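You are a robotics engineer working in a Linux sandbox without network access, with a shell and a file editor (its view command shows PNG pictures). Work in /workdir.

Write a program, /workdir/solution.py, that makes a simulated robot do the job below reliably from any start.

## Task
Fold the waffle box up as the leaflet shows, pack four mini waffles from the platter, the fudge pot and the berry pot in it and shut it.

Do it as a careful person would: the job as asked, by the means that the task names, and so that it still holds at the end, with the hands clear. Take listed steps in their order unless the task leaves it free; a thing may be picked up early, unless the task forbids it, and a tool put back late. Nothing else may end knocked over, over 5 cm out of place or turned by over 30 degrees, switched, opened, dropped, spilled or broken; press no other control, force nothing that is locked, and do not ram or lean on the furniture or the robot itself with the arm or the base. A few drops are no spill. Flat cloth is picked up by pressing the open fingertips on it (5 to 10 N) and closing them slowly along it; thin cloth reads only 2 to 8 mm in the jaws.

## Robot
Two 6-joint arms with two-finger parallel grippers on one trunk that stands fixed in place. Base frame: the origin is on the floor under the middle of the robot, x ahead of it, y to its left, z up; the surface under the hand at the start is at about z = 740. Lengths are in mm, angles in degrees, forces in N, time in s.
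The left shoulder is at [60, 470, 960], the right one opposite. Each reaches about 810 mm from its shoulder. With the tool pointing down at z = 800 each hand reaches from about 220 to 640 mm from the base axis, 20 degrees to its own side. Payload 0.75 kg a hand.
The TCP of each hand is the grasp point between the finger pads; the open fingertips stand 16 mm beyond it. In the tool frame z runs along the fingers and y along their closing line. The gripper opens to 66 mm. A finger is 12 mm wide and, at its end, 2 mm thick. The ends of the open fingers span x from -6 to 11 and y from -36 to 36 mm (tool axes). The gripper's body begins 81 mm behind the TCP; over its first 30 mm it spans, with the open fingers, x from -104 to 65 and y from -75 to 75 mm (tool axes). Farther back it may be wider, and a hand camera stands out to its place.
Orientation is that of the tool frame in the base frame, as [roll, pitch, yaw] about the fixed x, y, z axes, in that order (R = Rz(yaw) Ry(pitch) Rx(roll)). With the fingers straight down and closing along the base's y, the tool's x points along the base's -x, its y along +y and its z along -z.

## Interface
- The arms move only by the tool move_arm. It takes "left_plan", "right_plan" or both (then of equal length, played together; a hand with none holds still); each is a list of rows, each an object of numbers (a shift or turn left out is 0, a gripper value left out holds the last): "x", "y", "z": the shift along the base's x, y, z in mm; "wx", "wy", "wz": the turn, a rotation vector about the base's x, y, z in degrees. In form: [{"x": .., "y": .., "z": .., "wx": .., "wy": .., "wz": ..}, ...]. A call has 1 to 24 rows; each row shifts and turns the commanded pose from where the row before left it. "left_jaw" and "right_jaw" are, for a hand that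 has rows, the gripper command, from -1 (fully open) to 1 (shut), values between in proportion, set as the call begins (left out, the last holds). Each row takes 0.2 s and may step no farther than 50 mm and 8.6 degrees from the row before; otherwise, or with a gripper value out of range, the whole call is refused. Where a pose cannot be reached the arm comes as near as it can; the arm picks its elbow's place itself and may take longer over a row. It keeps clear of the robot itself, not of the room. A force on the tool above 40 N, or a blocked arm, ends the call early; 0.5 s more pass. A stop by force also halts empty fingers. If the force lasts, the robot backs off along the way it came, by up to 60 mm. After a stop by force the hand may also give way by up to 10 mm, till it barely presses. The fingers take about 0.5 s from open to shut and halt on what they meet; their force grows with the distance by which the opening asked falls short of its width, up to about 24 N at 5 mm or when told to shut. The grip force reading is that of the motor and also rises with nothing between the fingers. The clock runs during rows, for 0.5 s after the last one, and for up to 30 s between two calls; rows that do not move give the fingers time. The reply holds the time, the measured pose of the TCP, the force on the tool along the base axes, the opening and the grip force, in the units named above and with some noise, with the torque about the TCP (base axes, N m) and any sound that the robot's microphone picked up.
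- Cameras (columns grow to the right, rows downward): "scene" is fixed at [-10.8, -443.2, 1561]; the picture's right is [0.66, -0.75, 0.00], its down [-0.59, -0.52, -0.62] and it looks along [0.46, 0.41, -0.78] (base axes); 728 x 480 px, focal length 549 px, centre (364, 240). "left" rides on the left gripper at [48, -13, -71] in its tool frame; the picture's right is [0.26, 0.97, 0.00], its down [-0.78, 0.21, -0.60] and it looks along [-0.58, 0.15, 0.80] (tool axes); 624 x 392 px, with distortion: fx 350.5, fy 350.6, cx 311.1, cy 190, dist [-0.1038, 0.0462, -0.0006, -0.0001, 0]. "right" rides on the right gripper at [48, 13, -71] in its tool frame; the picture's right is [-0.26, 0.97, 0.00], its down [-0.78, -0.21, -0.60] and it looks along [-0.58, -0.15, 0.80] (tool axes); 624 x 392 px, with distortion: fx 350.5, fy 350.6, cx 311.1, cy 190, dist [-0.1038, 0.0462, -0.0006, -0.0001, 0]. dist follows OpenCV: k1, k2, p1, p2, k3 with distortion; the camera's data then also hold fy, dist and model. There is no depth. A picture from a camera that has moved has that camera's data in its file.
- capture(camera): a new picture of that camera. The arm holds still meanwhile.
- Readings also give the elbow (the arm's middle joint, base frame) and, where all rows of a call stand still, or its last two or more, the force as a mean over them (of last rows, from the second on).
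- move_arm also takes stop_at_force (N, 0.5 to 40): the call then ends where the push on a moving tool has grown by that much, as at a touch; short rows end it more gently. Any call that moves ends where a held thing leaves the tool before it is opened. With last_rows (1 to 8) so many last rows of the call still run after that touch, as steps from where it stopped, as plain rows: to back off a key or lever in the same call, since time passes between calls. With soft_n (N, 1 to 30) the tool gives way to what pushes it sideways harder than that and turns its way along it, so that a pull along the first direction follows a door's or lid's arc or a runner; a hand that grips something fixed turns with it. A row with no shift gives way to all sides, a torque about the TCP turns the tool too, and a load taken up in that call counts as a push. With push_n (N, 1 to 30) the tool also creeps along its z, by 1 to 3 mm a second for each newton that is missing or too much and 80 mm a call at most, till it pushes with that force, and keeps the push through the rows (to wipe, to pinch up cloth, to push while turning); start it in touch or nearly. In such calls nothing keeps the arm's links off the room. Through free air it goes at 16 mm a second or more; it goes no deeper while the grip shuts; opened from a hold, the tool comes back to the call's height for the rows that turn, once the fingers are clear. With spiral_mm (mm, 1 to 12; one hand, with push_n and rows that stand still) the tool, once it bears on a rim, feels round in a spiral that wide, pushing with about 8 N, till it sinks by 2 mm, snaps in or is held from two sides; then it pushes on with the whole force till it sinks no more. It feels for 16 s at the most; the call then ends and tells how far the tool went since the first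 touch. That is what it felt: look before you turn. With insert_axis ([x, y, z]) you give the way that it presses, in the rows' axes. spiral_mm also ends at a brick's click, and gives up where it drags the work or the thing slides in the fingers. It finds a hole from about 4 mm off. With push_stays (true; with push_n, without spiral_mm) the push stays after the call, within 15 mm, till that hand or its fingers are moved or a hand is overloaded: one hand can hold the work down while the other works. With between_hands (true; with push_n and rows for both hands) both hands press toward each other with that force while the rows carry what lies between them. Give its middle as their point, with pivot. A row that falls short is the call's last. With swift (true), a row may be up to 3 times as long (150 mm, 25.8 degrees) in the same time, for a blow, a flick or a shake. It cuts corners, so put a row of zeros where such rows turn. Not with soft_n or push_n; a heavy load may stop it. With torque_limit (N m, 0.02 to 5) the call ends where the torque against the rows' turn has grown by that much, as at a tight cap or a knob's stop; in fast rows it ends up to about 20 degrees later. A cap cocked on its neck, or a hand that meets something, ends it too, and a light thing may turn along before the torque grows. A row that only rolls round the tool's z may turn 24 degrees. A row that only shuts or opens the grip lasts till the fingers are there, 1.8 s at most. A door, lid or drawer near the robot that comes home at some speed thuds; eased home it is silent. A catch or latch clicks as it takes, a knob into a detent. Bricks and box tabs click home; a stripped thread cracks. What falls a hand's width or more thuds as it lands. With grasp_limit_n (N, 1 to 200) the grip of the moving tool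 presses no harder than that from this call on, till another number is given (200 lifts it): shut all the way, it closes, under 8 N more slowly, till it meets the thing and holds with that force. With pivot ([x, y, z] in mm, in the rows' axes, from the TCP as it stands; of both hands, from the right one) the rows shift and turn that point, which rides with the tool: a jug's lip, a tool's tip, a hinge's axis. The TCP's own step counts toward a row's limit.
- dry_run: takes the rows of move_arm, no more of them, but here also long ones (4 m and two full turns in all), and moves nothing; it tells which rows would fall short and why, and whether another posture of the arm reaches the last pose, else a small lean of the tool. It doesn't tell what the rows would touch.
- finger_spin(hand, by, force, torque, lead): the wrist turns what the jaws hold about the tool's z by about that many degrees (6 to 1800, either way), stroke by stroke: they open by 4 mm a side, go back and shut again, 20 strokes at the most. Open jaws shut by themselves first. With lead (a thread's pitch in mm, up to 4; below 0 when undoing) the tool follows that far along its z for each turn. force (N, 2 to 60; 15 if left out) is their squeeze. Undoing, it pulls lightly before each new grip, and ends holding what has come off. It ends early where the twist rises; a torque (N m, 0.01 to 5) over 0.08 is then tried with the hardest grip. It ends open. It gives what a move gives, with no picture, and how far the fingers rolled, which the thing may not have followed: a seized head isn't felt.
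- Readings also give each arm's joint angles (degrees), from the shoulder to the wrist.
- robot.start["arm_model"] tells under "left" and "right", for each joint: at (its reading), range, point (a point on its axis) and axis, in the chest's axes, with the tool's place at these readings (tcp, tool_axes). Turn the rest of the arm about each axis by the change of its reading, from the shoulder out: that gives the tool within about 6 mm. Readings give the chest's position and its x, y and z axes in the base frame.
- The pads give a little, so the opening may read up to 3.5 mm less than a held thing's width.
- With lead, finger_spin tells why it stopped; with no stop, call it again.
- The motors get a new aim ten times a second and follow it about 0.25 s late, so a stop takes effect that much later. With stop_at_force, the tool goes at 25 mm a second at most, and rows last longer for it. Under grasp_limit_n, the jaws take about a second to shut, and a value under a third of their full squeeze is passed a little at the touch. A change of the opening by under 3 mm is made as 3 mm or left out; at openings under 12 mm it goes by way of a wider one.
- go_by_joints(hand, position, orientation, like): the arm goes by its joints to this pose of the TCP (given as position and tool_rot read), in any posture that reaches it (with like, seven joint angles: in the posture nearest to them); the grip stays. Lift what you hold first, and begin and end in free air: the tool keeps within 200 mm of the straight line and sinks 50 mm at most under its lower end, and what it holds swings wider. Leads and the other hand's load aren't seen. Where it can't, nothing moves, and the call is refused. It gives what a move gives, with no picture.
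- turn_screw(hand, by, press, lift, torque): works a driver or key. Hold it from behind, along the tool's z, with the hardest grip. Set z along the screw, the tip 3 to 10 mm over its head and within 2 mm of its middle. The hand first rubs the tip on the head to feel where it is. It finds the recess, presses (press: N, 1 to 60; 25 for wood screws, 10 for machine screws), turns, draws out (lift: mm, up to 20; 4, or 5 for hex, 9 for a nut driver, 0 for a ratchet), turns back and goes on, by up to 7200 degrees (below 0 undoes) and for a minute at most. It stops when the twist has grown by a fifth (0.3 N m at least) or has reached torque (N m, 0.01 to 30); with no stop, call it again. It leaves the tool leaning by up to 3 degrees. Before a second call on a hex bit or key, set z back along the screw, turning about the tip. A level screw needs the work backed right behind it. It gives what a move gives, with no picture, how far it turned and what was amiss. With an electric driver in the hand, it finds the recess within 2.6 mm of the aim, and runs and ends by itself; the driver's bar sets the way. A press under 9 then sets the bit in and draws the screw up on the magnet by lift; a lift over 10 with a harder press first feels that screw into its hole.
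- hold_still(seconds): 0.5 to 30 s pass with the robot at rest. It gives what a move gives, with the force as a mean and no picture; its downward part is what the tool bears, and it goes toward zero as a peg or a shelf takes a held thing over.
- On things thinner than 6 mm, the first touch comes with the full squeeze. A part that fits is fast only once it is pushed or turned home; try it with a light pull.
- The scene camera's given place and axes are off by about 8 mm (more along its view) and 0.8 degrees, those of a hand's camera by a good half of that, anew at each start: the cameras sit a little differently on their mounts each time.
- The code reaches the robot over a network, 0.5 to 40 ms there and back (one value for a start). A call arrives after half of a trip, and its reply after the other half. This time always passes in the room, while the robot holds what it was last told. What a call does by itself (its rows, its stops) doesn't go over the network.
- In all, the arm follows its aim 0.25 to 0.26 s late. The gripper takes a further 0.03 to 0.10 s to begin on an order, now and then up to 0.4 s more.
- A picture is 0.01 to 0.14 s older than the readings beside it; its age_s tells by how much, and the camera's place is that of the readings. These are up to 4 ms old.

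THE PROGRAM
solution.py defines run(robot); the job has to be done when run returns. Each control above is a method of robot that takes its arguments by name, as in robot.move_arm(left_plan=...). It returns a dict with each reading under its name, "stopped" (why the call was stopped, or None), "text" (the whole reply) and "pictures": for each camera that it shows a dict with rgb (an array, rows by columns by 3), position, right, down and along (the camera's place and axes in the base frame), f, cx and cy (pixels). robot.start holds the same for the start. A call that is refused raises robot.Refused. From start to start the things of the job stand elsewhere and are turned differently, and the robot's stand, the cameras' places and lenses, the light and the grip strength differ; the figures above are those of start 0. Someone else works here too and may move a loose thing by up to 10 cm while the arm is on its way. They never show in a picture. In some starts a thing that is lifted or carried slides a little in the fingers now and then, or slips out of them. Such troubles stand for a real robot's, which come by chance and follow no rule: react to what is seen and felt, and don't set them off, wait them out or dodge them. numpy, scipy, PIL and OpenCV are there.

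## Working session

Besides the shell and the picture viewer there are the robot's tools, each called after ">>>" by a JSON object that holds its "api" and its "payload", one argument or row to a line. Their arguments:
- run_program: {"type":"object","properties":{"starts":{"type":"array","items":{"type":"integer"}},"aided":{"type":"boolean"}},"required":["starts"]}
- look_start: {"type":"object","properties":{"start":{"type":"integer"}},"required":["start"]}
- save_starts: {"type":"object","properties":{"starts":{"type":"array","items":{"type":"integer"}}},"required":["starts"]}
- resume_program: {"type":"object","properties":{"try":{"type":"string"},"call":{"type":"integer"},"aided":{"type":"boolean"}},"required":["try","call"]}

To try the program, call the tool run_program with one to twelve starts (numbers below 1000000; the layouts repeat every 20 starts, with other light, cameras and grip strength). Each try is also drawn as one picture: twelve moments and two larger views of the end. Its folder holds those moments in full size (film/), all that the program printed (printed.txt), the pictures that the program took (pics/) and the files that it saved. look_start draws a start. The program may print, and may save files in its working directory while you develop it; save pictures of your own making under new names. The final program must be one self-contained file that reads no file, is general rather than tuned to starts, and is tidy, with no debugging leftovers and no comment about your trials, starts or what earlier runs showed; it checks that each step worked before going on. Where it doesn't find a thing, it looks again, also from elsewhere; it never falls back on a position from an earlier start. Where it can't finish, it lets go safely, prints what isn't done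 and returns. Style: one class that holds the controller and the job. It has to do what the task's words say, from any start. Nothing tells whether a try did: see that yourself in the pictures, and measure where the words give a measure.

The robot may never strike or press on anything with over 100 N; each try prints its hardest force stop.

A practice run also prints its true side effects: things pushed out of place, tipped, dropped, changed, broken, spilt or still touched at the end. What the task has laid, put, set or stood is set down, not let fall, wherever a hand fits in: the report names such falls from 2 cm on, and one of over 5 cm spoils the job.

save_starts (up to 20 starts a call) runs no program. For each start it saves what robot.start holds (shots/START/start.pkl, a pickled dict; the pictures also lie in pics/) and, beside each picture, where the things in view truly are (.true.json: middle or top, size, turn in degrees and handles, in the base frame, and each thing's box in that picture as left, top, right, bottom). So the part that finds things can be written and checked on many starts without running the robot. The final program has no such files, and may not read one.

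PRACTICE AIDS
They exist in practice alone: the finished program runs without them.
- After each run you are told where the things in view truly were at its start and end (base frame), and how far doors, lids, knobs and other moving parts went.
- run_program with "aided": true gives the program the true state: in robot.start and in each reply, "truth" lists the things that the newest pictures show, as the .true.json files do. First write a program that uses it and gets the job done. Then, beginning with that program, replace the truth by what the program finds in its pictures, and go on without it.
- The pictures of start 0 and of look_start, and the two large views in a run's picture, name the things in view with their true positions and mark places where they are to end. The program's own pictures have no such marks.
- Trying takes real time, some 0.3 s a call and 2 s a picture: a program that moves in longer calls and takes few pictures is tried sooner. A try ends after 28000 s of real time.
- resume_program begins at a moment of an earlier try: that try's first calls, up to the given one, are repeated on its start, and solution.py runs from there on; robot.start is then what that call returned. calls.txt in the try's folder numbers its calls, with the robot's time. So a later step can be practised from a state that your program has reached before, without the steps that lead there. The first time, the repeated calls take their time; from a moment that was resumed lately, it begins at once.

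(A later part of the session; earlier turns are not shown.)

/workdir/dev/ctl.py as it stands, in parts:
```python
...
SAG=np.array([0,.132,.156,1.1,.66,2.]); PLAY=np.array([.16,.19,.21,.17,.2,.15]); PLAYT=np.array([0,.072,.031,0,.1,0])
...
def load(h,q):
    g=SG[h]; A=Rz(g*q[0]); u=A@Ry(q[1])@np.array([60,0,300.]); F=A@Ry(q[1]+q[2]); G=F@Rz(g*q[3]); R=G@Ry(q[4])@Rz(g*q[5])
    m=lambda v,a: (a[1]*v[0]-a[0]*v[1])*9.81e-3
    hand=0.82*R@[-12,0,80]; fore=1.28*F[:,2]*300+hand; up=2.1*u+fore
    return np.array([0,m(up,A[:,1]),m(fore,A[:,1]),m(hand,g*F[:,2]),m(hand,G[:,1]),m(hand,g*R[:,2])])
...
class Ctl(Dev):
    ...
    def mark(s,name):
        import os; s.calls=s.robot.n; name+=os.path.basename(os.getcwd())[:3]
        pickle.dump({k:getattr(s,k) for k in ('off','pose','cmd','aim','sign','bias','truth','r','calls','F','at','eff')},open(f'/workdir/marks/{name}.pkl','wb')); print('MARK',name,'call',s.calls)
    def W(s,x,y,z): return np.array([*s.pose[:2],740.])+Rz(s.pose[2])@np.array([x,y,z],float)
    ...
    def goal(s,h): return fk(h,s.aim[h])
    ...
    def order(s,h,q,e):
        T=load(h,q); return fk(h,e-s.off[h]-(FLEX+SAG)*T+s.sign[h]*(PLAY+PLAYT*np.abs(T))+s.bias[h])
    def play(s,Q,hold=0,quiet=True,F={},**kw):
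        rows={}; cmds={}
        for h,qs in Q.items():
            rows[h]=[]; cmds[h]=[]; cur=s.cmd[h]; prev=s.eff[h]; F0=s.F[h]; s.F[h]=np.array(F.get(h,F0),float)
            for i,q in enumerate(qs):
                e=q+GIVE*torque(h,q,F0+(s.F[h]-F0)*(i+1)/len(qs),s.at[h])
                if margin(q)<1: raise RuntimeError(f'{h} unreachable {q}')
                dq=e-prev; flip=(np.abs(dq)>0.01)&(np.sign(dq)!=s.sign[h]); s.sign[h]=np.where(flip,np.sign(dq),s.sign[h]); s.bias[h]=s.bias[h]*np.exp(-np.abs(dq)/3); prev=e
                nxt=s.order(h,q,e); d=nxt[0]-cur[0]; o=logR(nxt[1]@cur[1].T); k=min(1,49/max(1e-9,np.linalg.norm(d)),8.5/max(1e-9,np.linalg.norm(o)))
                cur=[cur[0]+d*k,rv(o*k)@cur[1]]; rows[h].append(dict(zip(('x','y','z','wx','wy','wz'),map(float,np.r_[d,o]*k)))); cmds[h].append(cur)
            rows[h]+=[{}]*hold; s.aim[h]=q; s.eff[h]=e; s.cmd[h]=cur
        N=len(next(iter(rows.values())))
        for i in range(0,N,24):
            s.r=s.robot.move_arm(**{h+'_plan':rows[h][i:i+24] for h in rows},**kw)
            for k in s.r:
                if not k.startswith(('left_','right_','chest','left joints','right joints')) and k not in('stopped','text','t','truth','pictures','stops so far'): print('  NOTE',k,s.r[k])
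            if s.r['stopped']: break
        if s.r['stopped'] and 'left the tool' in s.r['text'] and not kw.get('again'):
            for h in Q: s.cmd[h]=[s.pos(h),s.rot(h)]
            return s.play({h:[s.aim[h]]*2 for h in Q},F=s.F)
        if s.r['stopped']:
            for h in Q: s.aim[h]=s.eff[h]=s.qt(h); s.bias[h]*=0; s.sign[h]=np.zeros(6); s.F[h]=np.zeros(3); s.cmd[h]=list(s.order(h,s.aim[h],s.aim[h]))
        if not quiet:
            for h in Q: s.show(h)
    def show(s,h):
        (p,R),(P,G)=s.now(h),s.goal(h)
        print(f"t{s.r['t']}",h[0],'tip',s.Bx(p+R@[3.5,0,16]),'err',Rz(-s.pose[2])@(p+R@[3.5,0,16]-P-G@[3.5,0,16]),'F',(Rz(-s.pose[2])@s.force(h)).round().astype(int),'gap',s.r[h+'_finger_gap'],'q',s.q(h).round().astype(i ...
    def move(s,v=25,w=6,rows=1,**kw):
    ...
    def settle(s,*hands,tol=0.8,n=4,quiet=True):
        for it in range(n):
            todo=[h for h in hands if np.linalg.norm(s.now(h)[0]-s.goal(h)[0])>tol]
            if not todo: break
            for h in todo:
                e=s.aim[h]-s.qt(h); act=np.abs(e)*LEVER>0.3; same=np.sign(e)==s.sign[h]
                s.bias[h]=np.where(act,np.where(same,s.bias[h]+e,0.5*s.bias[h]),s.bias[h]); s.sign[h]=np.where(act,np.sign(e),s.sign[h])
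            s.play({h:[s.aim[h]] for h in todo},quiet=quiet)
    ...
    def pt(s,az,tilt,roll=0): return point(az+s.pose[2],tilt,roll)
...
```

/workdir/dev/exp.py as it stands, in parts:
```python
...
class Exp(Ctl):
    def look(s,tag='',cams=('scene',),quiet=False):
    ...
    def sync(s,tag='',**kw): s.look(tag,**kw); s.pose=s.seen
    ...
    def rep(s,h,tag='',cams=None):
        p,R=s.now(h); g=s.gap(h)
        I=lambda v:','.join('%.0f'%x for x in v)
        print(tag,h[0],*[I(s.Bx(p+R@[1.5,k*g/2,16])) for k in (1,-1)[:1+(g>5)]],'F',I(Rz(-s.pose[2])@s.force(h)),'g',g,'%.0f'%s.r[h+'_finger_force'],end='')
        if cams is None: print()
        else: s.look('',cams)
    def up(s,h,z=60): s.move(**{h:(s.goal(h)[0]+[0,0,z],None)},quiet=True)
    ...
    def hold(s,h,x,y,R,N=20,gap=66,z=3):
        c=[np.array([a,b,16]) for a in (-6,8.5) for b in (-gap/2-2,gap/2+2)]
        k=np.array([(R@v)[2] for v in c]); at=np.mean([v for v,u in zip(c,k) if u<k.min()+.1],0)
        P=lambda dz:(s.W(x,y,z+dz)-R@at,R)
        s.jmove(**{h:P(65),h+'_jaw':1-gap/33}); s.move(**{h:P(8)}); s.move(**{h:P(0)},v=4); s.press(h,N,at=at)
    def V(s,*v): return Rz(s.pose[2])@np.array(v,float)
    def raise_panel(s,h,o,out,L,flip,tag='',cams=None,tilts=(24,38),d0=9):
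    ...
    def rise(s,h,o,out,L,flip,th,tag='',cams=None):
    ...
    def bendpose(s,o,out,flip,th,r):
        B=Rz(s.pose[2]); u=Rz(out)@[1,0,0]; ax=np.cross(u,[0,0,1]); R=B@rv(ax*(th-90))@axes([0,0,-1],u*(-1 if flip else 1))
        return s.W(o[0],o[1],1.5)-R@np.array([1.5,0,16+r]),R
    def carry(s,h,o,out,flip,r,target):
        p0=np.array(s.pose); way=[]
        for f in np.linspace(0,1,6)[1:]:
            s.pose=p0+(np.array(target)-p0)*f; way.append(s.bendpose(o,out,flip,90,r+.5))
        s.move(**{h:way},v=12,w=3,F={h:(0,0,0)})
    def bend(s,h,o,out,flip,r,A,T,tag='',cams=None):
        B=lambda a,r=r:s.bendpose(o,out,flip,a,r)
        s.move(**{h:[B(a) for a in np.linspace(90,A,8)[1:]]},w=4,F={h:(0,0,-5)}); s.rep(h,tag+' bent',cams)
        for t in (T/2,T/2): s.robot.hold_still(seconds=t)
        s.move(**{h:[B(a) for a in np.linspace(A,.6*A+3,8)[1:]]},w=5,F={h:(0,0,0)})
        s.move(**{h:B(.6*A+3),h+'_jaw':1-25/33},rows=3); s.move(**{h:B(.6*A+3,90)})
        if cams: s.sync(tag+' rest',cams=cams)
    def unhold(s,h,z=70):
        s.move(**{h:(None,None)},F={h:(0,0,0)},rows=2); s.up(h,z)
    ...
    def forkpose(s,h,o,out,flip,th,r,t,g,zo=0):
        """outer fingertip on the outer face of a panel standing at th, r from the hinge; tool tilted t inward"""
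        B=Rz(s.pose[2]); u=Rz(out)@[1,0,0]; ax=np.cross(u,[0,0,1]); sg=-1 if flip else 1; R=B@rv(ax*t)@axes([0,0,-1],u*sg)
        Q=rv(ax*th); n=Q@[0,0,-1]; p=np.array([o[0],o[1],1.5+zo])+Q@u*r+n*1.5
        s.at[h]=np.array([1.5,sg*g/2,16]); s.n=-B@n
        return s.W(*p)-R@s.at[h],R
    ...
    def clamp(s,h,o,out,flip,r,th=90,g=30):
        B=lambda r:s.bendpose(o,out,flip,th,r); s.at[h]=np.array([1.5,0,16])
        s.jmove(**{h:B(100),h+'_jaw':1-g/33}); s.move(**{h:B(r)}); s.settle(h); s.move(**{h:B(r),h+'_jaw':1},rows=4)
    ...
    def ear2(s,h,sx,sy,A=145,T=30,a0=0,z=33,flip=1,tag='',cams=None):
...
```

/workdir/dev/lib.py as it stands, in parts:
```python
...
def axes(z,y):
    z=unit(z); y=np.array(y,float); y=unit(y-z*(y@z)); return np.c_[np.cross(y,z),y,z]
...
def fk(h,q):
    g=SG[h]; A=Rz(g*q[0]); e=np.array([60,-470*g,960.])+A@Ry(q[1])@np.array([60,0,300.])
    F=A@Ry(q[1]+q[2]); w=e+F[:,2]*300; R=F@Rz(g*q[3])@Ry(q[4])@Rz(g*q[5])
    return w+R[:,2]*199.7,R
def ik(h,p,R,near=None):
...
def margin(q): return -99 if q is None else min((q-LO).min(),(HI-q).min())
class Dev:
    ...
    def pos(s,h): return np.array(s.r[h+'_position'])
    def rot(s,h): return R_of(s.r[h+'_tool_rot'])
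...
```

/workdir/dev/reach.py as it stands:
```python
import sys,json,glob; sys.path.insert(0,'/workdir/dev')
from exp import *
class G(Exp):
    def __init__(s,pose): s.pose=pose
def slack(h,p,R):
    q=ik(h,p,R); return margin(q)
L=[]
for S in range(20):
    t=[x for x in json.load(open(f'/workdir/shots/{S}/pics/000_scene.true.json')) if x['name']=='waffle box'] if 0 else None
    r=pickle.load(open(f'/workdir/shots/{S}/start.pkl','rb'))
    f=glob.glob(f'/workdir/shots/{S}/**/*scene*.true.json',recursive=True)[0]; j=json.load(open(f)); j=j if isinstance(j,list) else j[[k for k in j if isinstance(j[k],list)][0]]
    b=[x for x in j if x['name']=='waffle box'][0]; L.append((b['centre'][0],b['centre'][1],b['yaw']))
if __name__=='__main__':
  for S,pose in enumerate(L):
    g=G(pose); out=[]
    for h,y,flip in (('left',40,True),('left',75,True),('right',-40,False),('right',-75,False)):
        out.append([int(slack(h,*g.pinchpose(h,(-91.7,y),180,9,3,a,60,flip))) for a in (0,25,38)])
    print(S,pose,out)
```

```bash
cd /workdir; cat > solution.py <<'E'
import sys; sys.path.insert(0,'/workdir/dev')
from exp import *
def run(robot):
    d=Exp(robot,'/workdir/marks/a037.pkl'); cams=['left','scene']
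    h='left'; d.sync('',cams=cams)
    for o,out,flip in (((-91.7,70),180,True),((91.7,70),0,False)):
        d.clamp(h,o,out,flip,33,83); d.rep(h,'clamp',cams)
        if out==0: d.carry(h,o,out,flip,33,(358,50,-8))
        d.bend(h,o,out,flip,33,145,30,'',cams)
    d.mark('a')
    d.hold('left',0,50,d.pt(-90,35,0),20); cams=['right','scene']; d.sync('',cams=cams)
    d.ear2('right',1,-1,a0=-8,flip=1,cams=cams); d.ear2('right',-1,-1,a0=-8,flip=-1,cams=cams)
    d.mark('b')
E
```

```text
(no output)
```

>>> {"api": "resume_program", "payload": {
  "try": "037_start3",
  "call": 119,
  "aided": true
}}

```text
start 3: the program ran to its end; ended at 393 s after 81 calls; force stops 0; side effects: wx box is still touched; picture: runs/047_start3/film.png
truly, at the start (base frame, mm): waffle box middle [473.0, 55.0, 741.0], turned -14.0 degrees; mini waffle middle [399.0, -221.0, 758.0], turned -96.0 degrees; waffle box inside top [473.0, 56.0, 743.0], turned -14.0 degrees; mini waffle middle [387.0, -305.0, 758.0], turned -101.0 degrees; mini waffle middle [472.0, -317.0, 758.0], turned -95.0 degrees; mini waffle middle [484.0, -234.0, 758.0], turned -100.0 degrees; fudge pot middle [569.0, -246.0, 764.0], turned -89.0 degrees; berry pot middle [557.0, -329.0, 764.0], turned -109.0 degrees; waffle box left side middle [359.0, 84.0, 741.0], turned to 0.0 degrees (shut 90.0, open 0.0); waffle box left front ear middle [329.0, -35.0, 741.0], turned to -0.0 degrees (shut 90.0, open 0.0); platter middle [477.0, -275.0, 744.0], turned -98.0 degrees; waffle box front wall middle [442.0, -64.0, 741.0], turned to -0.0 degrees (shut 90.0, open 0.0); waffle box wall top middle [435.0, -92.0, 741.0], turned to -0.0 degrees (shut 90.0, open 0.0); waffle box inner wall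 middle [428.0, -119.0, 741.0], turned to 0.0 degrees (shut 90.0, open 0.0); waffle box left back ear middle [389.0, 202.0, 741.0], turned to 0.0 degrees (shut 90.0, open 0.0); waffle box back wall middle [503.0, 173.0, 741.0], turned to -0.0 degrees (shut 90.0, open 0.0)
truly, at the end (base frame, mm): waffle box middle [360.0, 53.0, 741.0], turned -7.0 degrees; mini waffle middle [399.0, -221.0, 758.0], turned -96.0 degrees; waffle box inside top [360.0, 55.0, 743.0], turned -7.0 degrees; mini waffle middle [387.0, -305.0, 758.0], turned -101.0 degrees; mini waffle middle [472.0, -317.0, 758.0], turned -95.0 degrees; mini waffle middle [484.0, -234.0, 758.0], turned -100.0 degrees; fudge pot middle [569.0, -246.0, 764.0], turned -89.0 degrees; berry pot middle [557.0, -329.0, 764.0], turned -109.0 degrees; waffle box back wall middle [376.0, 175.0, 741.0], turned to 0.2 degrees (shut 90.0, open 0.0); waffle box left front ear middle [284.0, -37.0, 769.0], turned to 77.8 degrees (shut 90.0, open 0.0); waffle box right side middle [452.0, 41.0, 767.0], turned to 87.0 degrees (shut 90.0, open 0.0); waffle box left side middle [268.0, 65.0, 767.0], turned to 86.3 degrees (shut 90.0, open 0.0); waffle box right back ear middle [472.0, 161.0, 767.0], turned to -9.6 degrees (shut 90.0, open 0.0); waffle box left back ear middle [280.0, 186.0, 767.0], turned to -7.7 degrees (shut 90.0, open 0.0); waffle box front wall middle [345.0, -68.0, 742.0], turned to 0.0 degrees (shut 90.0, open 0.0); waffle box wall top middle [341.0, -97.0, 742.0], turned to -0.0 degrees (shut 90.0, open 0.0)
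truly, parts that move: waffle box left side turns from 90 (shut) to 0 (open) degrees: 0 at the start, 0 to 144.3 on the way, 86.3 at the end; waffle box left front ear turns from 90 (shut) to 0 (open) degrees: -0 at the start, -18.8 to 130.6 on the way, 77.8 at the end; waffle box front wall turns from 90 (shut) to 0 (open) degrees: -0 at the start, -0 to -0 on the way, 0 at the end; waffle box wall top turns from 90 (shut) to 0 (open) degrees: -0 at the start, -0 to -0 on the way, -0 at the end; waffle box inner wall turns from 90 (shut) to 0 (open) degrees: 0 at the start, 0 to 0 on the way, -0 at the end; waffle box left back ear turns from 90 (shut) to 0 (open) degrees: 0 at the start, -19.1 to 0 on the way, -7.7 at the end; waffle box back wall turns from 90 (shut) to 0 (open) degrees: -0 at the start, -0 to 0.4 on the way, 0.2 at the end; waffle box right back ear turns from 90 (shut) to 0 (open) degrees: -1 at the start, -21.9 to -1 on the way, -9.6 at the end
   (374.3,75.3,0.2|0) F=82 N=80
clamp l -95,69,35 F 1,-2,0 g 2.0 26   (374.3,74.6,0.2|0) N=82 F=82
 bent l -66,69,22 F -3,3,13 g 2.6 26   (373.0,74.4,-0.1|0) Nbe=-6 N=140 F=82 Nfe=-5
   rest (372.6,74.8,0.0|0) Nbe=-8 N=86 Nfe=-8 F=82
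clamp l 98,69,35 F -5,3,1 g 2.0 26   (372.4,75.0,-0.1|0) F=83 N=86 Nbe=-8
 bent l 67,69,24 F 4,-3,10 g 2.6 26   (358.0,51.1,-8.2|0) Fbe=-6 F=140 Nbe=-8 N=86 Ffe=-6
   rest (356.4,52.7,-9.2|0) Fbe=-10 F=87 Ffe=-10 Nbe=-8 N=86
MARK a047 call 159
   (356.6,52.0,-8.9|0) F=87 N=86 Fbe=-10 Nbe=-8 Ffe=-10
clamp r 97,-133,32 F 1,2,6 g 2.0 26   (356.6,52.0,-8.9|0) Ffe=-8 F=89 N=86 Fbe=-10
 90 r 49,-91,32 F -4,-4,0 g 2.0 25   (356.6,52.0,-8.9|0) Ffe=89 F=90 N=86 Fbe=-10
 145 r 67,-57,33 F -2,-4,-1 g 2.0 26   (356.6,51.8,-8.9|0) Ffe=143 F=90 N=86 Fbe=-10 Nbe=-8
   rest (356.0,51.6,-9.0|0) Ffe=86 F=87 N=86 Fbe=-10 Nbe=-8
clamp r -97,-133,32 F -1,-1,7 g 2.0 26   (356.0,51.8,-8.9|0) Nfe=-8 F=87 N=89 Fbe=-10
 90 r -49,-92,33 F 0,-2,-1 g 2.0 26   (356.0,51.6,-9.0|0) Nfe=87 F=87 N=89 Ffe=86
 145 r -57,-62,34 F -0,-9,-1 g 2.3 26   (358.8,52.6,-7.8|0) Nfe=130 N=88 F=87 Fbe=-10 Nbe=-8 Ffe=86
   rest (360.0,53.2,-7.3|0) Nfe=78 F=87 N=86 Fbe=-10 Nbe=-8
MARK b047 call 200
```

```bash
cd /workdir
cat > /tmp/r.py <<'E'
import sys; sys.path.insert(0,'/workdir/dev')
from reach import *
for pose in ((358,50,-8),(360,50,-15),(350,40,0)):
    g=G(pose); print(pose)
    for X in (0,-30,-50):
      for lean in (0,-15,-25):
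        out=[]
        for a in (85,120,135,145):
            p,R=g.bendpose((X,-154.4),-90,True,a,25); t=p+R@[1.5,0,16]
            R2=rv(R[:,1]*lean*np.sign(R[1,1]))@R; 
            q=ik('right',t-R2@[1.5,0,16],R2); out.append(int(margin(q)))
        print(' X',X,'lean',lean,R2[:,2].round(2),out)
E
python3 /tmp/r.py
```

```text
(358, 50, -8)
 X 0 lean 0 [-0.1 -0.8 -0.6] [36, 10, -99, -99]
 X 0 lean -15 [ 0.1 -0.8 -0.6] [39, 15, -2, -99]
 X 0 lean -25 [ 0.3 -0.8 -0.5] [38, 17, 2, -14]
 X -30 lean 0 [-0.1 -0.8 -0.6] [38, 13, -99, -99]
 X -30 lean -15 [ 0.1 -0.8 -0.6] [40, 16, 0, -99]
 X -30 lean -25 [ 0.3 -0.8 -0.5] [40, 18, 4, -9]
 X -50 lean 0 [-0.1 -0.8 -0.6] [39, 14, -5, -99]
 X -50 lean -15 [ 0.1 -0.8 -0.6] [41, 17, 2, -99]
 X -50 lean -25 [ 0.3 -0.8 -0.5] [40, 18, 5, -7]
(360, 50, -15)
 X 0 lean 0 [-0.2 -0.8 -0.6] [37, 10, -99, -99]
 X 0 lean -15 [ 0.1 -0.8 -0.6] [39, 13, -7, -99]
 X 0 lean -25 [ 0.2 -0.8 -0.5] [38, 14, -1, -99]
 X -30 lean 0 [-0.2 -0.8 -0.6] [39, 12, -99, -99]
 X -30 lean -15 [ 0.1 -0.8 -0.6] [39, 14, -4, -99]
 X -30 lean -25 [ 0.2 -0.8 -0.5] [38, 15, 0, -99]
 X -50 lean 0 [-0.2 -0.8 -0.6] [39, 13, -99, -99]
 X -50 lean -15 [ 0.1 -0.8 -0.6] [40, 15, -3, -99]
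 X -50 lean -25 [ 0.2 -0.8 -0.5] [38, 15, 0, -99]
(350, 40, 0)
 X 0 lean 0 [ 0.  -0.8 -0.6] [36, 12, -7, -99]
 X 0 lean -15 [ 0.3 -0.8 -0.6] [40, 18, 4, -9]
 X 0 lean -25 [ 0.4 -0.7 -0.5] [40, 20, 8, -1]
 X -30 lean 0 [ 0.  -0.8 -0.6] [39, 16, 0, -99]
 X -30 lean -15 [ 0.3 -0.8 -0.6] [42, 20, 7, -4]
 X -30 lean -25 [ 0.4 -0.7 -0.5] [42, 22, 10, 1]
 X -50 lean 0 [ 0.  -0.8 -0.6] [40, 18, 2, -99]
 X -50 lean -15 [ 0.3 -0.8 -0.6] [43, 22, 9, -1]
 X -50 lean -25 [ 0.4 -0.7 -0.5] [43, 23, 11, 2]
```

```bash
cd /workdir; cat >> dev/exp.py <<'E'
    def corner(s,al): a=np.radians(al); return np.array([-96.7-57.5*np.cos(a),1.5+57.5*np.sin(a)])
    def rollpose(s,h,y,z,t,g,X=0):
        R=s.pt(90,t,0)@Rz(90); R=R if R[0,0]*s.goal(h)[1][0,0]>0 else R@Rz(180)
        at=np.array([1.5,-np.sign((s.V(0,1,1))@R[:,1])*(g/2),16]); s.at[h]=at
        return s.W(X,y,z)-R@at,R
E
cat > solution.py <<'E'
import sys; sys.path.insert(0,'/workdir/dev')
from exp import *
def run(robot):
    d=Exp(robot,'/workdir/marks/b047.pkl'); cams=['right','scene']
    h='right'; X=0; o,out,flip=(X,-154.4),-90,True
    d.unhold('left'); d.sync('',cams=cams)
    d.raise_panel(h,(X,-153),out,49.6,flip,'in',cams,tilts=(24,36,36),d0=5)
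    th=d.ang['in']+d.ang['top']+d.ang['fw']
    r=d.rise(h,o,out,48,flip,th,'in'); d.look('r %.1f'%r,cams); d.mark('c')
E
```

```text
(no output)
```

>>> {"api": "resume_program", "payload": {
  "try": "047_start3",
  "call": 200,
  "aided": true
}}

```text
start 3: the program ran to its end; ended at 443 s after 57 calls; force stops 0; side effects: none; picture: runs/048_start3/film.png
truly, at the start (base frame, mm): waffle box middle [473.0, 55.0, 741.0], turned -14.0 degrees; mini waffle middle [399.0, -221.0, 758.0], turned -96.0 degrees; waffle box inside top [473.0, 56.0, 743.0], turned -14.0 degrees; mini waffle middle [387.0, -305.0, 758.0], turned -101.0 degrees; mini waffle middle [472.0, -317.0, 758.0], turned -95.0 degrees; mini waffle middle [484.0, -234.0, 758.0], turned -100.0 degrees; fudge pot middle [569.0, -246.0, 764.0], turned -89.0 degrees; berry pot middle [557.0, -329.0, 764.0], turned -109.0 degrees; waffle box left side middle [359.0, 84.0, 741.0], turned to 0.0 degrees (shut 90.0, open 0.0); waffle box left front ear middle [329.0, -35.0, 741.0], turned to -0.0 degrees (shut 90.0, open 0.0); platter middle [477.0, -275.0, 744.0], turned -98.0 degrees; waffle box front wall middle [442.0, -64.0, 741.0], turned to -0.0 degrees (shut 90.0, open 0.0); waffle box wall top middle [435.0, -92.0, 741.0], turned to -0.0 degrees (shut 90.0, open 0.0); waffle box inner wall middle [428.0, -119.0, 741.0], turned to 0.0 degrees (shut 90.0, open 0.0); waffle box left back ear middle [389.0, 202.0, 741.0], turned to 0.0 degrees (shut 90.0, open 0.0); waffle box back wall middle [503.0, 173.0, 741.0], turned to -0.0 degrees (shut 90.0, open 0.0)
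truly, at the end (base frame, mm): waffle box middle [363.0, 62.0, 741.0], turned -7.0 degrees; mini waffle middle [399.0, -221.0, 758.0], turned -96.0 degrees; waffle box inside top [364.0, 64.0, 743.0], turned -7.0 degrees; mini waffle middle [387.0, -305.0, 758.0], turned -101.0 degrees; mini waffle middle [472.0, -317.0, 758.0], turned -95.0 degrees; mini waffle middle [484.0, -234.0, 758.0], turned -100.0 degrees; fudge pot middle [569.0, -246.0, 764.0], turned -89.0 degrees; berry pot middle [557.0, -329.0, 764.0], turned -109.0 degrees; waffle box inner wall middle [342.0, -114.0, 750.0], turned to 19.4 degrees (shut 90.0, open 0.0); waffle box wall top middle [345.0, -88.0, 742.0], turned to 0.7 degrees (shut 90.0, open 0.0); waffle box front wall middle [349.0, -59.0, 742.0], turned to 0.2 degrees (shut 90.0, open 0.0); waffle box right front ear middle [415.0, -40.0, 769.0], turned to 85.3 degrees (shut 90.0, open 0.0); waffle box left front ear middle [287.0, -29.0, 769.0], turned to 77.2 degrees (shut 90.0, open 0.0); waffle box left side middle [271.0, 73.0, 767.0], turned to 86.2 degrees (shut 90.0, open 0.0); waffle box back wall middle [378.0, 184.0, 741.0], turned to -0.0 degrees (shut 90.0, open 0.0); waffle box right side middle [456.0, 51.0, 767.0], turned to 86.9 degrees (shut 90.0, open 0.0)
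truly, parts that move: waffle box left side turns from 90 (shut) to 0 (open) degrees: 0 at the start, 0 to 144.3 on the way, 86.2 at the end; waffle box left front ear turns from 90 (shut) to 0 (open) degrees: -0 at the start, -18.8 to 130.6 on the way, 77.2 at the end; waffle box front wall turns from 90 (shut) to 0 (open) degrees: -0 at the start, -0.2 to 0.5 on the way, 0.2 at the end; waffle box wall top turns from 90 (shut) to 0 (open) degrees: -0 at the start, -0.2 to 11.5 on the way, 0.7 at the end; waffle box inner wall turns from 90 (shut) to 0 (open) degrees: 0 at the start, 0 to 46.4 on the way, 19.4 at the end; waffle box left back ear turns from 90 (shut) to 0 (open) degrees: 0 at the start, -19.1 to 0 on the way, -7.7 at the end; waffle box back wall turns from 90 (shut) to 0 (open) degrees: -0 at the start, -0 to 0.4 on the way, -0 at the end; waffle box right back ear turns from 90 (shut) to 0 (open) degrees: -1 at the start, -21.9 to -1 on the way, -9.6 at the end
   (360.2,52.6,-7.3|0) Nfe=78 N=86 F=87 Nbe=-8 Fbe=-10
in sq0 r -1,-151,4 -0,-203,2 F -2,-5,23 g 52.8 10   (359.8,50.2,-7.1|0) Ffe=86 N=86 F=87 Nbe=-8 Nfe=78
in tilt0 r -1,-150,5 -0,-197,27 F -3,-6,23 g 52.2 8   (359.8,50.4,-7.2|0) in=18 top=12 Nfe=78 Ffe=86 N=86 F=87
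  in back0 (359.8,51.0,-7.3|0) Ffe=86 Nfe=78 N=86 F=87
in sq1 r -0,-151,4 0,-203,2 F -4,-6,23 g 52.2 16   (359.4,48.6,-7.3|0) in=2 Nfe=78 Ffe=86 N=86 F=87
in tilt1 r 0,-149,6 0,-190,35 F -2,-4,20 g 50.8 11   (359.4,48.8,-7.3|0) in=34 top=9 Ffe=86 Nfe=78 N=86 F=87
  in back1 (359.8,50.2,-7.1|0) in=11 Ffe=86 Nfe=78 N=86 F=87
in sq2 r -0,-151,4 0,-203,2 F -3,-9,24 g 51.9 13   (359.8,47.2,-7.1|0) in=12 Nfe=78 Ffe=86 N=86 F=87
in tilt2 r -0,-150,6 0,-190,35 F -3,-7,23 g 49.3 6   (359.8,47.6,-7.2|0) in=46 top=8 Nfe=78 Ffe=86 N=86 F=87
  in back2 (361.2,53.0,-6.9|0) in=18 Nfe=77 Ffe=86 N=86 F=87
  NOTE stopped in row 2 (right hand) the held thing left the tool; the commanded pose is now the measured one
in rise r 1,-157,8 1,-198,8 F 2,4,-2 g 41.2 0
in rise r 1,-161,14 1,-196,13 F 2,3,-2 g 34.2 0
in rise r 2,-166,18 2,-193,17 F 2,4,-3 g 27.0 0
in rise r 2,-169,24 2,-188,24 F -0,0,-3 g 19.1 0
in rise r 2,-164,34 2,-175,34 F 1,0,-3 g 11.0 0
in rise r 1,-151,40 F -1,-3,0 g 0.0 20
  r 32.5 (363.2,62.4,-6.8|0) in=19 Ffe=85 Nfe=77 N=86 F=87
MARK c048 call 257
```

```bash
cd /workdir; cat >> dev/exp.py <<'E'
    def scoop(s,h,o,out,L,flip,th0,tau,tag='',cams=None,zt=3.5,n=3):
        u=Rz(out)@[1,0,0]; ax=np.cross(u,[0,0,1]); sg=-1 if flip else 1; R=Rz(s.pose[2])@rv(-ax*tau)@axes([0,0,-1],u*sg)
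        t=np.radians(tau); dv=-np.sin(t)*u-[0,0,np.cos(t)]
        E=lambda th:np.array([o[0],o[1],1.5])+rv(ax*th)@(u*L-[0,0,1.5])
        eng=(E(th0)[2]-zt)/np.cos(t); G=lambda th:(3+eng*np.cos(np.radians(th+tau)))/np.sin(np.radians(th+tau))
        P=lambda th,g,off=np.zeros(3):(s.W(*(E(th)+dv*eng+off))-R@np.array([1.5,sg*g/2,16]),R)
        g=G(th0)+14; s.at[h]=np.array([1.5,0,16])
        s.move(**{h:[(s.goal(h)[0]+[0,0,25],None),P(th0,g,u*(eng*np.sin(t)+8)+[0,0,25])],h+'_jaw':1-g/33})
        s.move(**{h:P(th0,g,u*(eng*np.sin(t)+8)+[0,0,2])}); s.move(**{h:P(th0,g,u*(eng*np.sin(t)+8))}); s.settle(h)
        s.move(**{h:P(th0,g,-u*1.5)},v=5); s.rep(h,tag+' under',cams)
        for th in np.linspace(th0,90-tau,n+1)[:-1]:
            g=G(th)+1; s.move(**{h:P(th,g),h+'_jaw':1-g/33},rows=2); s.rep(h,f'{tag} {th:.0f}',cams)
        s.move(**{h:P(90-tau,3),h+'_jaw':1},rows=3); s.rep(h,f'{tag} shut',cams)
        return L-eng
E
cat > solution.py <<'E'
import sys; sys.path.insert(0,'/workdir/dev')
from exp import *
def run(robot):
    d=Exp(robot,'/workdir/marks/c048.pkl'); cams=['right','scene']
    h='right'; X=0; o,out,flip=(X,-154.4),-90,True
    d.sync('',cams=cams)
    r=d.scoop(h,o,out,48.2,flip,20,35,'in',cams)
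    B=lambda a,r=r:d.bendpose(o,out,flip,a,r)
    d.move(right=[B(a) for a in (65,75,90)],w=6); d.carry(h,o,out,flip,r,(358,55,-5)); d.rep(h,'carried',cams)
    d.hold('left',0,55,d.pt(-90,35,0),20); d.sync('held',cams=cams); d.mark('d')
    K=lambda a,t=30,g=14:d.forkpose(h,o,out,flip,a,r-3,t,g)
    d.move(right=[B(a) for a in (100,110,120)],w=5,F={h:(0,0,-5)}); d.rep(h,'bent',cams)
    d.move(right=K(122),right_jaw=1-14/33,rows=2,F={h:d.n*4}); d.rep(h,'fork',cams)
    d.move(right=[K(a) for a in (130,140,152)],v=5,F={h:d.n*4}); d.settle(h); d.rep(h,'over',cams); d.robot.hold_still(seconds=30)
    d.move(right=[K(a,min(30,a-90),14) for a in (140,125,110,95,85)],w=5,F={h:(0,0,0)}); d.rep(h,'back',cams)
    def Kc(al,t,r=15):
        y,z=d.corner(al); p,R=d.bendpose((X,y),-90,True,90+t,r); return p+[0,0,z-1.5],R
    d.at[h]=np.array([1.5,0,16])
    d.move(right=Kc(0,-5)); d.move(right=Kc(0,-5),right_jaw=1,rows=3); d.rep(h,'clamp',cams)
    d.move(right=[Kc(a,min(a*.8-5,28)) for a in np.linspace(0,48,7)],v=8); d.rep(h,'carried',cams)
    d.robot.hold_still(seconds=15)
    d.move(right=[Kc(a,a*.6) for a in (40,32,24)],v=8); d.move(right=Kc(24,14),right_jaw=1-30/33,rows=3); d.move(right=Kc(24,14,80),right_jaw=-1); d.sync('rest',cams=cams)
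    A=lambda *a:d.rollpose(h,*a)
    def O(al,r): a=np.radians(al); return -96.7-r*np.cos(a)-1.5*np.sin(a),1.5+r*np.sin(a)-1.5*np.cos(a)
    d.move(right=A(-185,70,30,66)); d.move(right=A(-175,10,45,66)); d.move(right=A(-145,8,45,66),v=8)
    for al in (30,50,70,86):
        a=np.radians(al); d.move(right=A(*O(al,45),45,66),F={h:d.V(0,np.sin(a),np.cos(a))*2.5},v=6)
    d.rep(h,al,cams); d.mark('h')
E
```

```text
(no output)
```

>>> {"api": "resume_program", "payload": {
  "try": "048_start3",
  "call": 257,
  "aided": true
}}

```text
start 3: the program crashed; ended at 467 s after 40 calls; force stops 0; side effects: wx box is still touched; wx box inner is still touched; picture: runs/049_start3/film.png
truly, at the start (base frame, mm): waffle box middle [473.0, 55.0, 741.0], turned -14.0 degrees; mini waffle middle [399.0, -221.0, 758.0], turned -96.0 degrees; waffle box inside top [473.0, 56.0, 743.0], turned -14.0 degrees; mini waffle middle [387.0, -305.0, 758.0], turned -101.0 degrees; mini waffle middle [472.0, -317.0, 758.0], turned -95.0 degrees; mini waffle middle [484.0, -234.0, 758.0], turned -100.0 degrees; fudge pot middle [569.0, -246.0, 764.0], turned -89.0 degrees; berry pot middle [557.0, -329.0, 764.0], turned -109.0 degrees; waffle box left side middle [359.0, 84.0, 741.0], turned to 0.0 degrees (shut 90.0, open 0.0); waffle box left front ear middle [329.0, -35.0, 741.0], turned to -0.0 degrees (shut 90.0, open 0.0); platter middle [477.0, -275.0, 744.0], turned -98.0 degrees; waffle box front wall middle [442.0, -64.0, 741.0], turned to -0.0 degrees (shut 90.0, open 0.0); waffle box wall top middle [435.0, -92.0, 741.0], turned to -0.0 degrees (shut 90.0, open 0.0); waffle box inner wall middle [428.0, -119.0, 741.0], turned to 0.0 degrees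 (shut 90.0, open 0.0); waffle box left back ear middle [389.0, 202.0, 741.0], turned to 0.0 degrees (shut 90.0, open 0.0); waffle box back wall middle [503.0, 173.0, 741.0], turned to -0.0 degrees (shut 90.0, open 0.0)
truly, at the end (base frame, mm): waffle box middle [368.0, 66.0, 741.0], turned -6.0 degrees; mini waffle middle [399.0, -221.0, 758.0], turned -96.0 degrees; waffle box inside top [368.0, 68.0, 743.0], turned -6.0 degrees; mini waffle middle [387.0, -305.0, 758.0], turned -101.0 degrees; mini waffle middle [472.0, -317.0, 758.0], turned -95.0 degrees; mini waffle middle [484.0, -234.0, 758.0], turned -100.0 degrees; fudge pot middle [569.0, -246.0, 764.0], turned -89.0 degrees; berry pot middle [557.0, -329.0, 764.0], turned -109.0 degrees; waffle box inner wall middle [353.0, -74.0, 764.0], turned to 114.4 degrees (shut 90.0, open 0.0); waffle box front wall middle [355.0, -55.0, 741.0], turned to -0.0 degrees (shut 90.0, open 0.0); waffle box wall top middle [352.0, -84.0, 742.0], turned to 7.4 degrees (shut 90.0, open 0.0); waffle box right front ear middle [421.0, -36.0, 769.0], turned to 85.1 degrees (shut 90.0, open 0.0); waffle box left front ear middle [293.0, -26.0, 769.0], turned to 77.0 degrees (shut 90.0, open 0.0); waffle box back wall middle [381.0, 188.0, 741.0], turned to 0.2 degrees (shut 90.0, open 0.0); waffle box left side middle [275.0, 76.0, 767.0], turned to 86.1 degrees (shut 90.0, open 0.0); waffle box right side middle [460.0, 57.0, 767.0], turned to 86.8 degrees (shut 90.0, open 0.0)
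truly, parts that move: waffle box left side turns from 90 (shut) to 0 (open) degrees: 0 at the start, 0 to 86.3 on the way, 86.1 at the end; waffle box left front ear turns from 90 (shut) to 0 (open) degrees: -0 at the start, -0 to 77.8 on the way, 77 at the end; waffle box front wall turns from 90 (shut) to 0 (open) degrees: -0 at the start, -0.2 to 2.1 on the way, -0 at the end; waffle box wall top turns from 90 (shut) to 0 (open) degrees: -0 at the start, -0.2 to 11.5 on the way, 7.4 at the end; waffle box inner wall turns from 90 (shut) to 0 (open) degrees: 0 at the start, 0 to 114.4 on the way, 114.4 at the end; waffle box left back ear turns from 90 (shut) to 0 (open) degrees: 0 at the start, -7.7 to 0 on the way, -7.7 at the end; waffle box back wall turns from 90 (shut) to 0 (open) degrees: -0 at the start, -0 to 0.7 on the way, 0.2 at the end; waffle box right side turns from 90 (shut) to 0 (open) degrees: 87 at the start, 86.8 to 87 on the way, 86.8 at the end
   (363.2,62.4,-6.8|0) in=19 Ffe=85 Nfe=77 N=86 F=87
in under r -0,-164,23 -0,-188,6 F -1,-3,2 g 29.0 0   (363.4,63.0,-6.9|0) in=19 Nfe=77 Ffe=85 N=86 F=87
in 20 r 0,-175,15 0,-189,6 F 0,1,1 g 16.2 0   (364.6,69.8,-6.7|0) in=18 N=86 F=87 Nfe=77 Ffe=85
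in 32 r -1,-176,20 -1,-185,13 F 0,-1,-4 g 11.0 0   (364.0,70.0,-6.9|1) in=17 N=86 F=87 Nfe=77 Ffe=85
in 43 r 0,-174,27 0,-180,22 F -0,-0,-3 g 7.5 3   (365.6,74.0,-6.9|1) in=21 top=2 fw=2 N=86 F=87 Nfe=77 Ffe=85
in shut r 1,-167,35 F -0,1,-0 g 3.2 22   (366.8,75.0,-7.0|0) in=36 top=8 N=86 Nfe=77 Ffe=85 F=87
carried r 4,-144,45 F 3,7,0 g 3.2 22   (365.8,70.0,-6.1|0) in=69 top=9 Ffe=85 Nfe=77 N=86 F=87
  held (367.8,66.2,-6.0|0) in=71 top=9 N=86 Ffe=85 Nfe=77 F=87
MARK d049 call 291
bent r 0,-130,38 F -3,-4,9 g 2.0 20   (367.8,66.2,-6.0|0) in=114 top=6 Ffe=85 Nfe=77 N=86 F=87
fork r 1,-121,27 1,-134,34 F -0,-5,4 g 14.8 1   (367.8,66.2,-6.0|0) in=114 top=7 Ffe=85 Nfe=77 N=86 F=87
Traceback (most recent call last):
  File "solution.py", line 14, in run
    d.move(right=[K(a) for a in (130,140,152)],v=5,F={h:d.n*4}); d.settle(h); d.rep(h,'over',cams); d.robot.hold_still(seconds=30)
    ~~~~~~^^^^^^^^^^^^^^^^^^^^^^^^^^^^^^^^^^^^^^^^^^^^^^^^^^^^^
  File "/workdir/dev/ctl.py", line 87, in move
    if margin(q)<1: raise RuntimeError(f'{h} unreachable {p0+d*k/n} {q}')
                    ^^^^^^^^^^^^^^^^^^^^^^^^^^^^^^^^^^^^^^^^^^^^^^^^^^^^^
RuntimeError: right unreachable [356.5 -56.  775.2] [ 59.1  70.7  29.6 -12.7 106.8  64.3]
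```

```bash
cd /workdir; python3 - <<'E'
s=open('dev/ctl.py').read()
s=s.replace("""            for h in Q: s.cmd[h]=[s.pos(h),s.rot(h)]
            return""","""            for h in Q:
                q=s.q(h); T=load(h,q); s.cmd[h]=list(fk(h,ik(h,s.pos(h),s.rot(h),q)-np.sign(T)*np.maximum(0,SAG*np.abs(T)-PLAY-PLAYT*np.abs(T))))
            return""")
s=s.replace("    def show(s,h):\n        (p,R),(P,G)","""    def resync(s,h):
        p,R=s.order(h,s.aim[h],s.aim[h]); s.r=s.robot.go_by_joints(hand=h,position=list(map(float,p)),orientation=list(map(float,Rot.from_matrix(R).as_euler('xyz',degrees=True)))); s.cmd[h]=[p,R]
    def show(s,h):
        (p,R),(P,G)""")
open('dev/ctl.py','w').write(s)
s=open('dev/exp.py').read()
s=s.replace("g=G(th0)+14;","g=G(th0)+7;").replace("""            g=G(th)+1; s.move(**{h:P(th,g),h+'_jaw':1-g/33},rows=2); s.rep(h,f'{tag} {th:.0f}',cams)
        s.move(**{h:P(90-tau,3),h+'_jaw':1},rows=3)""","""            g=G(th)+1; s.move(**{h:P(th,g)},rows=2); s.move(**{h:P(th,g),h+'_jaw':1-g/33}); s.rep(h,f'{tag} {th:.0f}',cams)
        s.move(**{h:P(90-tau,3),h+'_jaw':1},rows=3)""")
open('dev/exp.py','w').write(s)
s=open('solution.py').read()
s=s.replace("    d.sync('',cams=cams)\n    r=d.scoop","    d.up(h,40); d.resync(h); d.sync('',cams=cams)\n    r=d.scoop").replace("(358,55,-5)","(355,40,-3)").replace("d.move(right=A(-185,70,30,66)); d.move(right=A(-175,10,45,66))","d.move(right=A(-170,70,30,66)); d.move(right=A(-165,12,42,66))")
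open('solution.py','w').write(s)
E
```

```text
(no output)
```

>>> {"api": "resume_program", "payload": {
  "try": "048_start3",
  "call": 257,
  "aided": true
}}

```text
start 3: the program ran to its end; ended at 543 s after 79 calls; force stops 1, the hardest at 40 N; side effects: wx box is still touched; wx box front is still touched; picture: runs/050_start3/film.png
truly, at the start (base frame, mm): waffle box middle [473.0, 55.0, 741.0], turned -14.0 degrees; mini waffle middle [399.0, -221.0, 758.0], turned -96.0 degrees; waffle box inside top [473.0, 56.0, 743.0], turned -14.0 degrees; mini waffle middle [387.0, -305.0, 758.0], turned -101.0 degrees; mini waffle middle [472.0, -317.0, 758.0], turned -95.0 degrees; mini waffle middle [484.0, -234.0, 758.0], turned -100.0 degrees; fudge pot middle [569.0, -246.0, 764.0], turned -89.0 degrees; berry pot middle [557.0, -329.0, 764.0], turned -109.0 degrees; waffle box left side middle [359.0, 84.0, 741.0], turned to 0.0 degrees (shut 90.0, open 0.0); waffle box left front ear middle [329.0, -35.0, 741.0], turned to -0.0 degrees (shut 90.0, open 0.0); platter middle [477.0, -275.0, 744.0], turned -98.0 degrees; waffle box front wall middle [442.0, -64.0, 741.0], turned to -0.0 degrees (shut 90.0, open 0.0); waffle box wall top middle [435.0, -92.0, 741.0], turned to -0.0 degrees (shut 90.0, open 0.0); waffle box inner wall middle [428.0, -119.0, 741.0], turned to 0.0 degrees (shut 90.0, open 0.0); waffle box left back ear middle [389.0, 202.0, 741.0], turned to 0.0 degrees (shut 90.0, open 0.0); waffle box back wall middle [503.0, 173.0, 741.0], turned to -0.0 degrees (shut 90.0, open 0.0)
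truly, at the end (base frame, mm): waffle box middle [363.0, 63.0, 742.0], turned -2.0 degrees; mini waffle middle [399.0, -221.0, 758.0], turned -96.0 degrees; waffle box inside top [363.0, 65.0, 744.0], turned -2.0 degrees; mini waffle middle [387.0, -305.0, 758.0], turned -101.0 degrees; mini waffle middle [472.0, -317.0, 758.0], turned -95.0 degrees; mini waffle middle [484.0, -234.0, 758.0], turned -100.0 degrees; fudge pot middle [569.0, -246.0, 764.0], turned -89.0 degrees; berry pot middle [557.0, -329.0, 764.0], turned -109.0 degrees; waffle box inner wall middle [359.0, -48.0, 806.0], turned to 83.4 degrees (shut 90.0, open 0.0); waffle box wall top middle [359.0, -65.0, 787.0], turned to 1.4 degrees (shut 90.0, open 0.0); waffle box front wall middle [359.0, -48.0, 764.0], turned to 53.7 degrees (shut 90.0, open 0.0); waffle box right front ear middle [424.0, -35.0, 770.0], turned to 85.1 degrees (shut 90.0, open 0.0); waffle box left front ear middle [293.0, -32.0, 773.0], turned to 80.9 degrees (shut 90.0, open 0.0); waffle box back wall middle [368.0, 185.0, 741.0], turned to 0.4 degrees (shut 90.0, open 0.0); waffle box left side middle [268.0, 67.0, 768.0], turned to 80.9 degrees (shut 90.0, open 0.0); waffle box right side middle [456.0, 60.0, 768.0], turned to 86.6 degrees (shut 90.0, open 0.0)
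truly, parts that move: waffle box left side turns from 90 (shut) to 0 (open) degrees: 0 at the start, 0 to 86.2 on the way, 80.9 at the end; waffle box left front ear turns from 90 (shut) to 0 (open) degrees: -0 at the start, -0 to 80.9 on the way, 80.9 at the end; waffle box front wall turns from 90 (shut) to 0 (open) degrees: -0 at the start, -0.6 to 53.7 on the way, 53.7 at the end; waffle box wall top turns from 90 (shut) to 0 (open) degrees: -0 at the start, -1 to 12.3 on the way, 1.4 at the end; waffle box inner wall turns from 90 (shut) to 0 (open) degrees: 0 at the start, 0 to 148.9 on the way, 83.4 at the end; waffle box left back ear turns from 90 (shut) to 0 (open) degrees: 0 at the start, 0 to 0 on the way, 0 at the end; waffle box back wall turns from 90 (shut) to 0 (open) degrees: -0 at the start, -0 to 1 on the way, 0.4 at the end; waffle box right front ear turns from 90 (shut) to 0 (open) degrees: 85.3 at the start, 85 to 85.3 on the way, 85.1 at the end
   (363.2,62.4,-6.8|0) in=19 Nfe=77 Ffe=85 N=86 F=87
  NOTE stopped in row 4 (right hand) the force on the tool passed its limit at 40 N (the readings are from after the stop); the commanded pose is now the measured one
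in under r 4,-184,15 4,-202,2 F 1,1,-0 g 22.0 0   (363.2,62.4,-6.8|0) in=16 N=86 F=87 Ffe=85 Nfe=77
in 20 r 1,-181,12 1,-195,3 F -2,-6,7 g 16.2 0   (363.0,63.0,-6.9|0) in=15 N=86 Ffe=85 Nfe=77 F=87
in 32 r -3,-179,17 -3,-189,11 F 1,1,0 g 11.6 1   (362.8,66.0,-7.0|0) in=17 N=86 Nfe=77 F=87 Ffe=85
in 43 r -2,-177,22 -2,-184,17 F -0,-0,0 g 8.4 4   (363.8,67.0,-7.0|0) in=22 top=3 fw=2 N=86 Nfe=77 Ffe=85 F=87
in shut r -1,-173,28 -1,-179,23 F 0,0,-3 g 7.8 3   (365.6,71.2,-7.2|1) in=23 top=3 fw=3 N=86 Nfe=77 Ffe=85 F=87
carried r -1,-148,38 -1,-154,38 F 4,4,2 g 6.1 21   (358.2,58.0,-3.8|0) in=55 top=11 Nfe=77 Ffe=85 F=87 N=86
  held (359.4,55.2,-3.8|0) in=57 top=10 N=86 Nfe=77 Ffe=85 F=87
MARK d050 call 296
bent r 0,-133,35 F -0,0,12 g 2.0 26   (359.4,55.2,-3.8|0) in=115 top=4 Ffe=85 Nfe=77 N=86 F=87
fork r -1,-129,19 -1,-141,26 F -4,-9,3 g 14.5 2   (359.4,55.2,-3.8|0) in=111 top=7 Nfe=77 Ffe=85 N=86 F=87
  NOTE stopped in row 1 (right hand) the held thing left the tool; the commanded pose is now the measured one
  NOTE right hand out of reach, approached as far as the arm can row 1 (row 1: the arm would meet the other arm; short by 16.0 mm and 2.0 degrees)
over r 0,-118,11 0,-130,19 F -2,-2,2 g 14.5 1   (359.4,55.2,-3.8|0) in=142 top=6 Ffe=85 Nfe=78 N=86 F=87
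back r 0,-148,24 0,-162,23 F 4,4,-2 g 13.9 0   (360.0,55.6,-3.5|0) in=83 Nfe=78 Ffe=85 N=86 F=87
clamp r -1,-158,12 F -1,-0,7 g 2.0 26   (359.6,49.4,-4.0|0) in=86 Nfe=78 Ffe=85 N=86 F=87
carried r 4,-139,49 F -4,-12,0 g 2.0 26   (362.8,50.6,-3.5|1) in=81 top=3 fw=36 Ffe=85 Nfe=78 N=84 F=87
  rest (359.8,52.6,-4.1|0) in=84 N=84 fw=18 F=87 Ffe=85 Nfe=78
86 r 6,-63,85 6,-110,39 F -2,-8,1 g 66.1 0   (363.2,63.2,-2.0|0) in=83 fw=54 Ffe=85 Nfe=81 N=81 F=87
MARK h050 call 336
```

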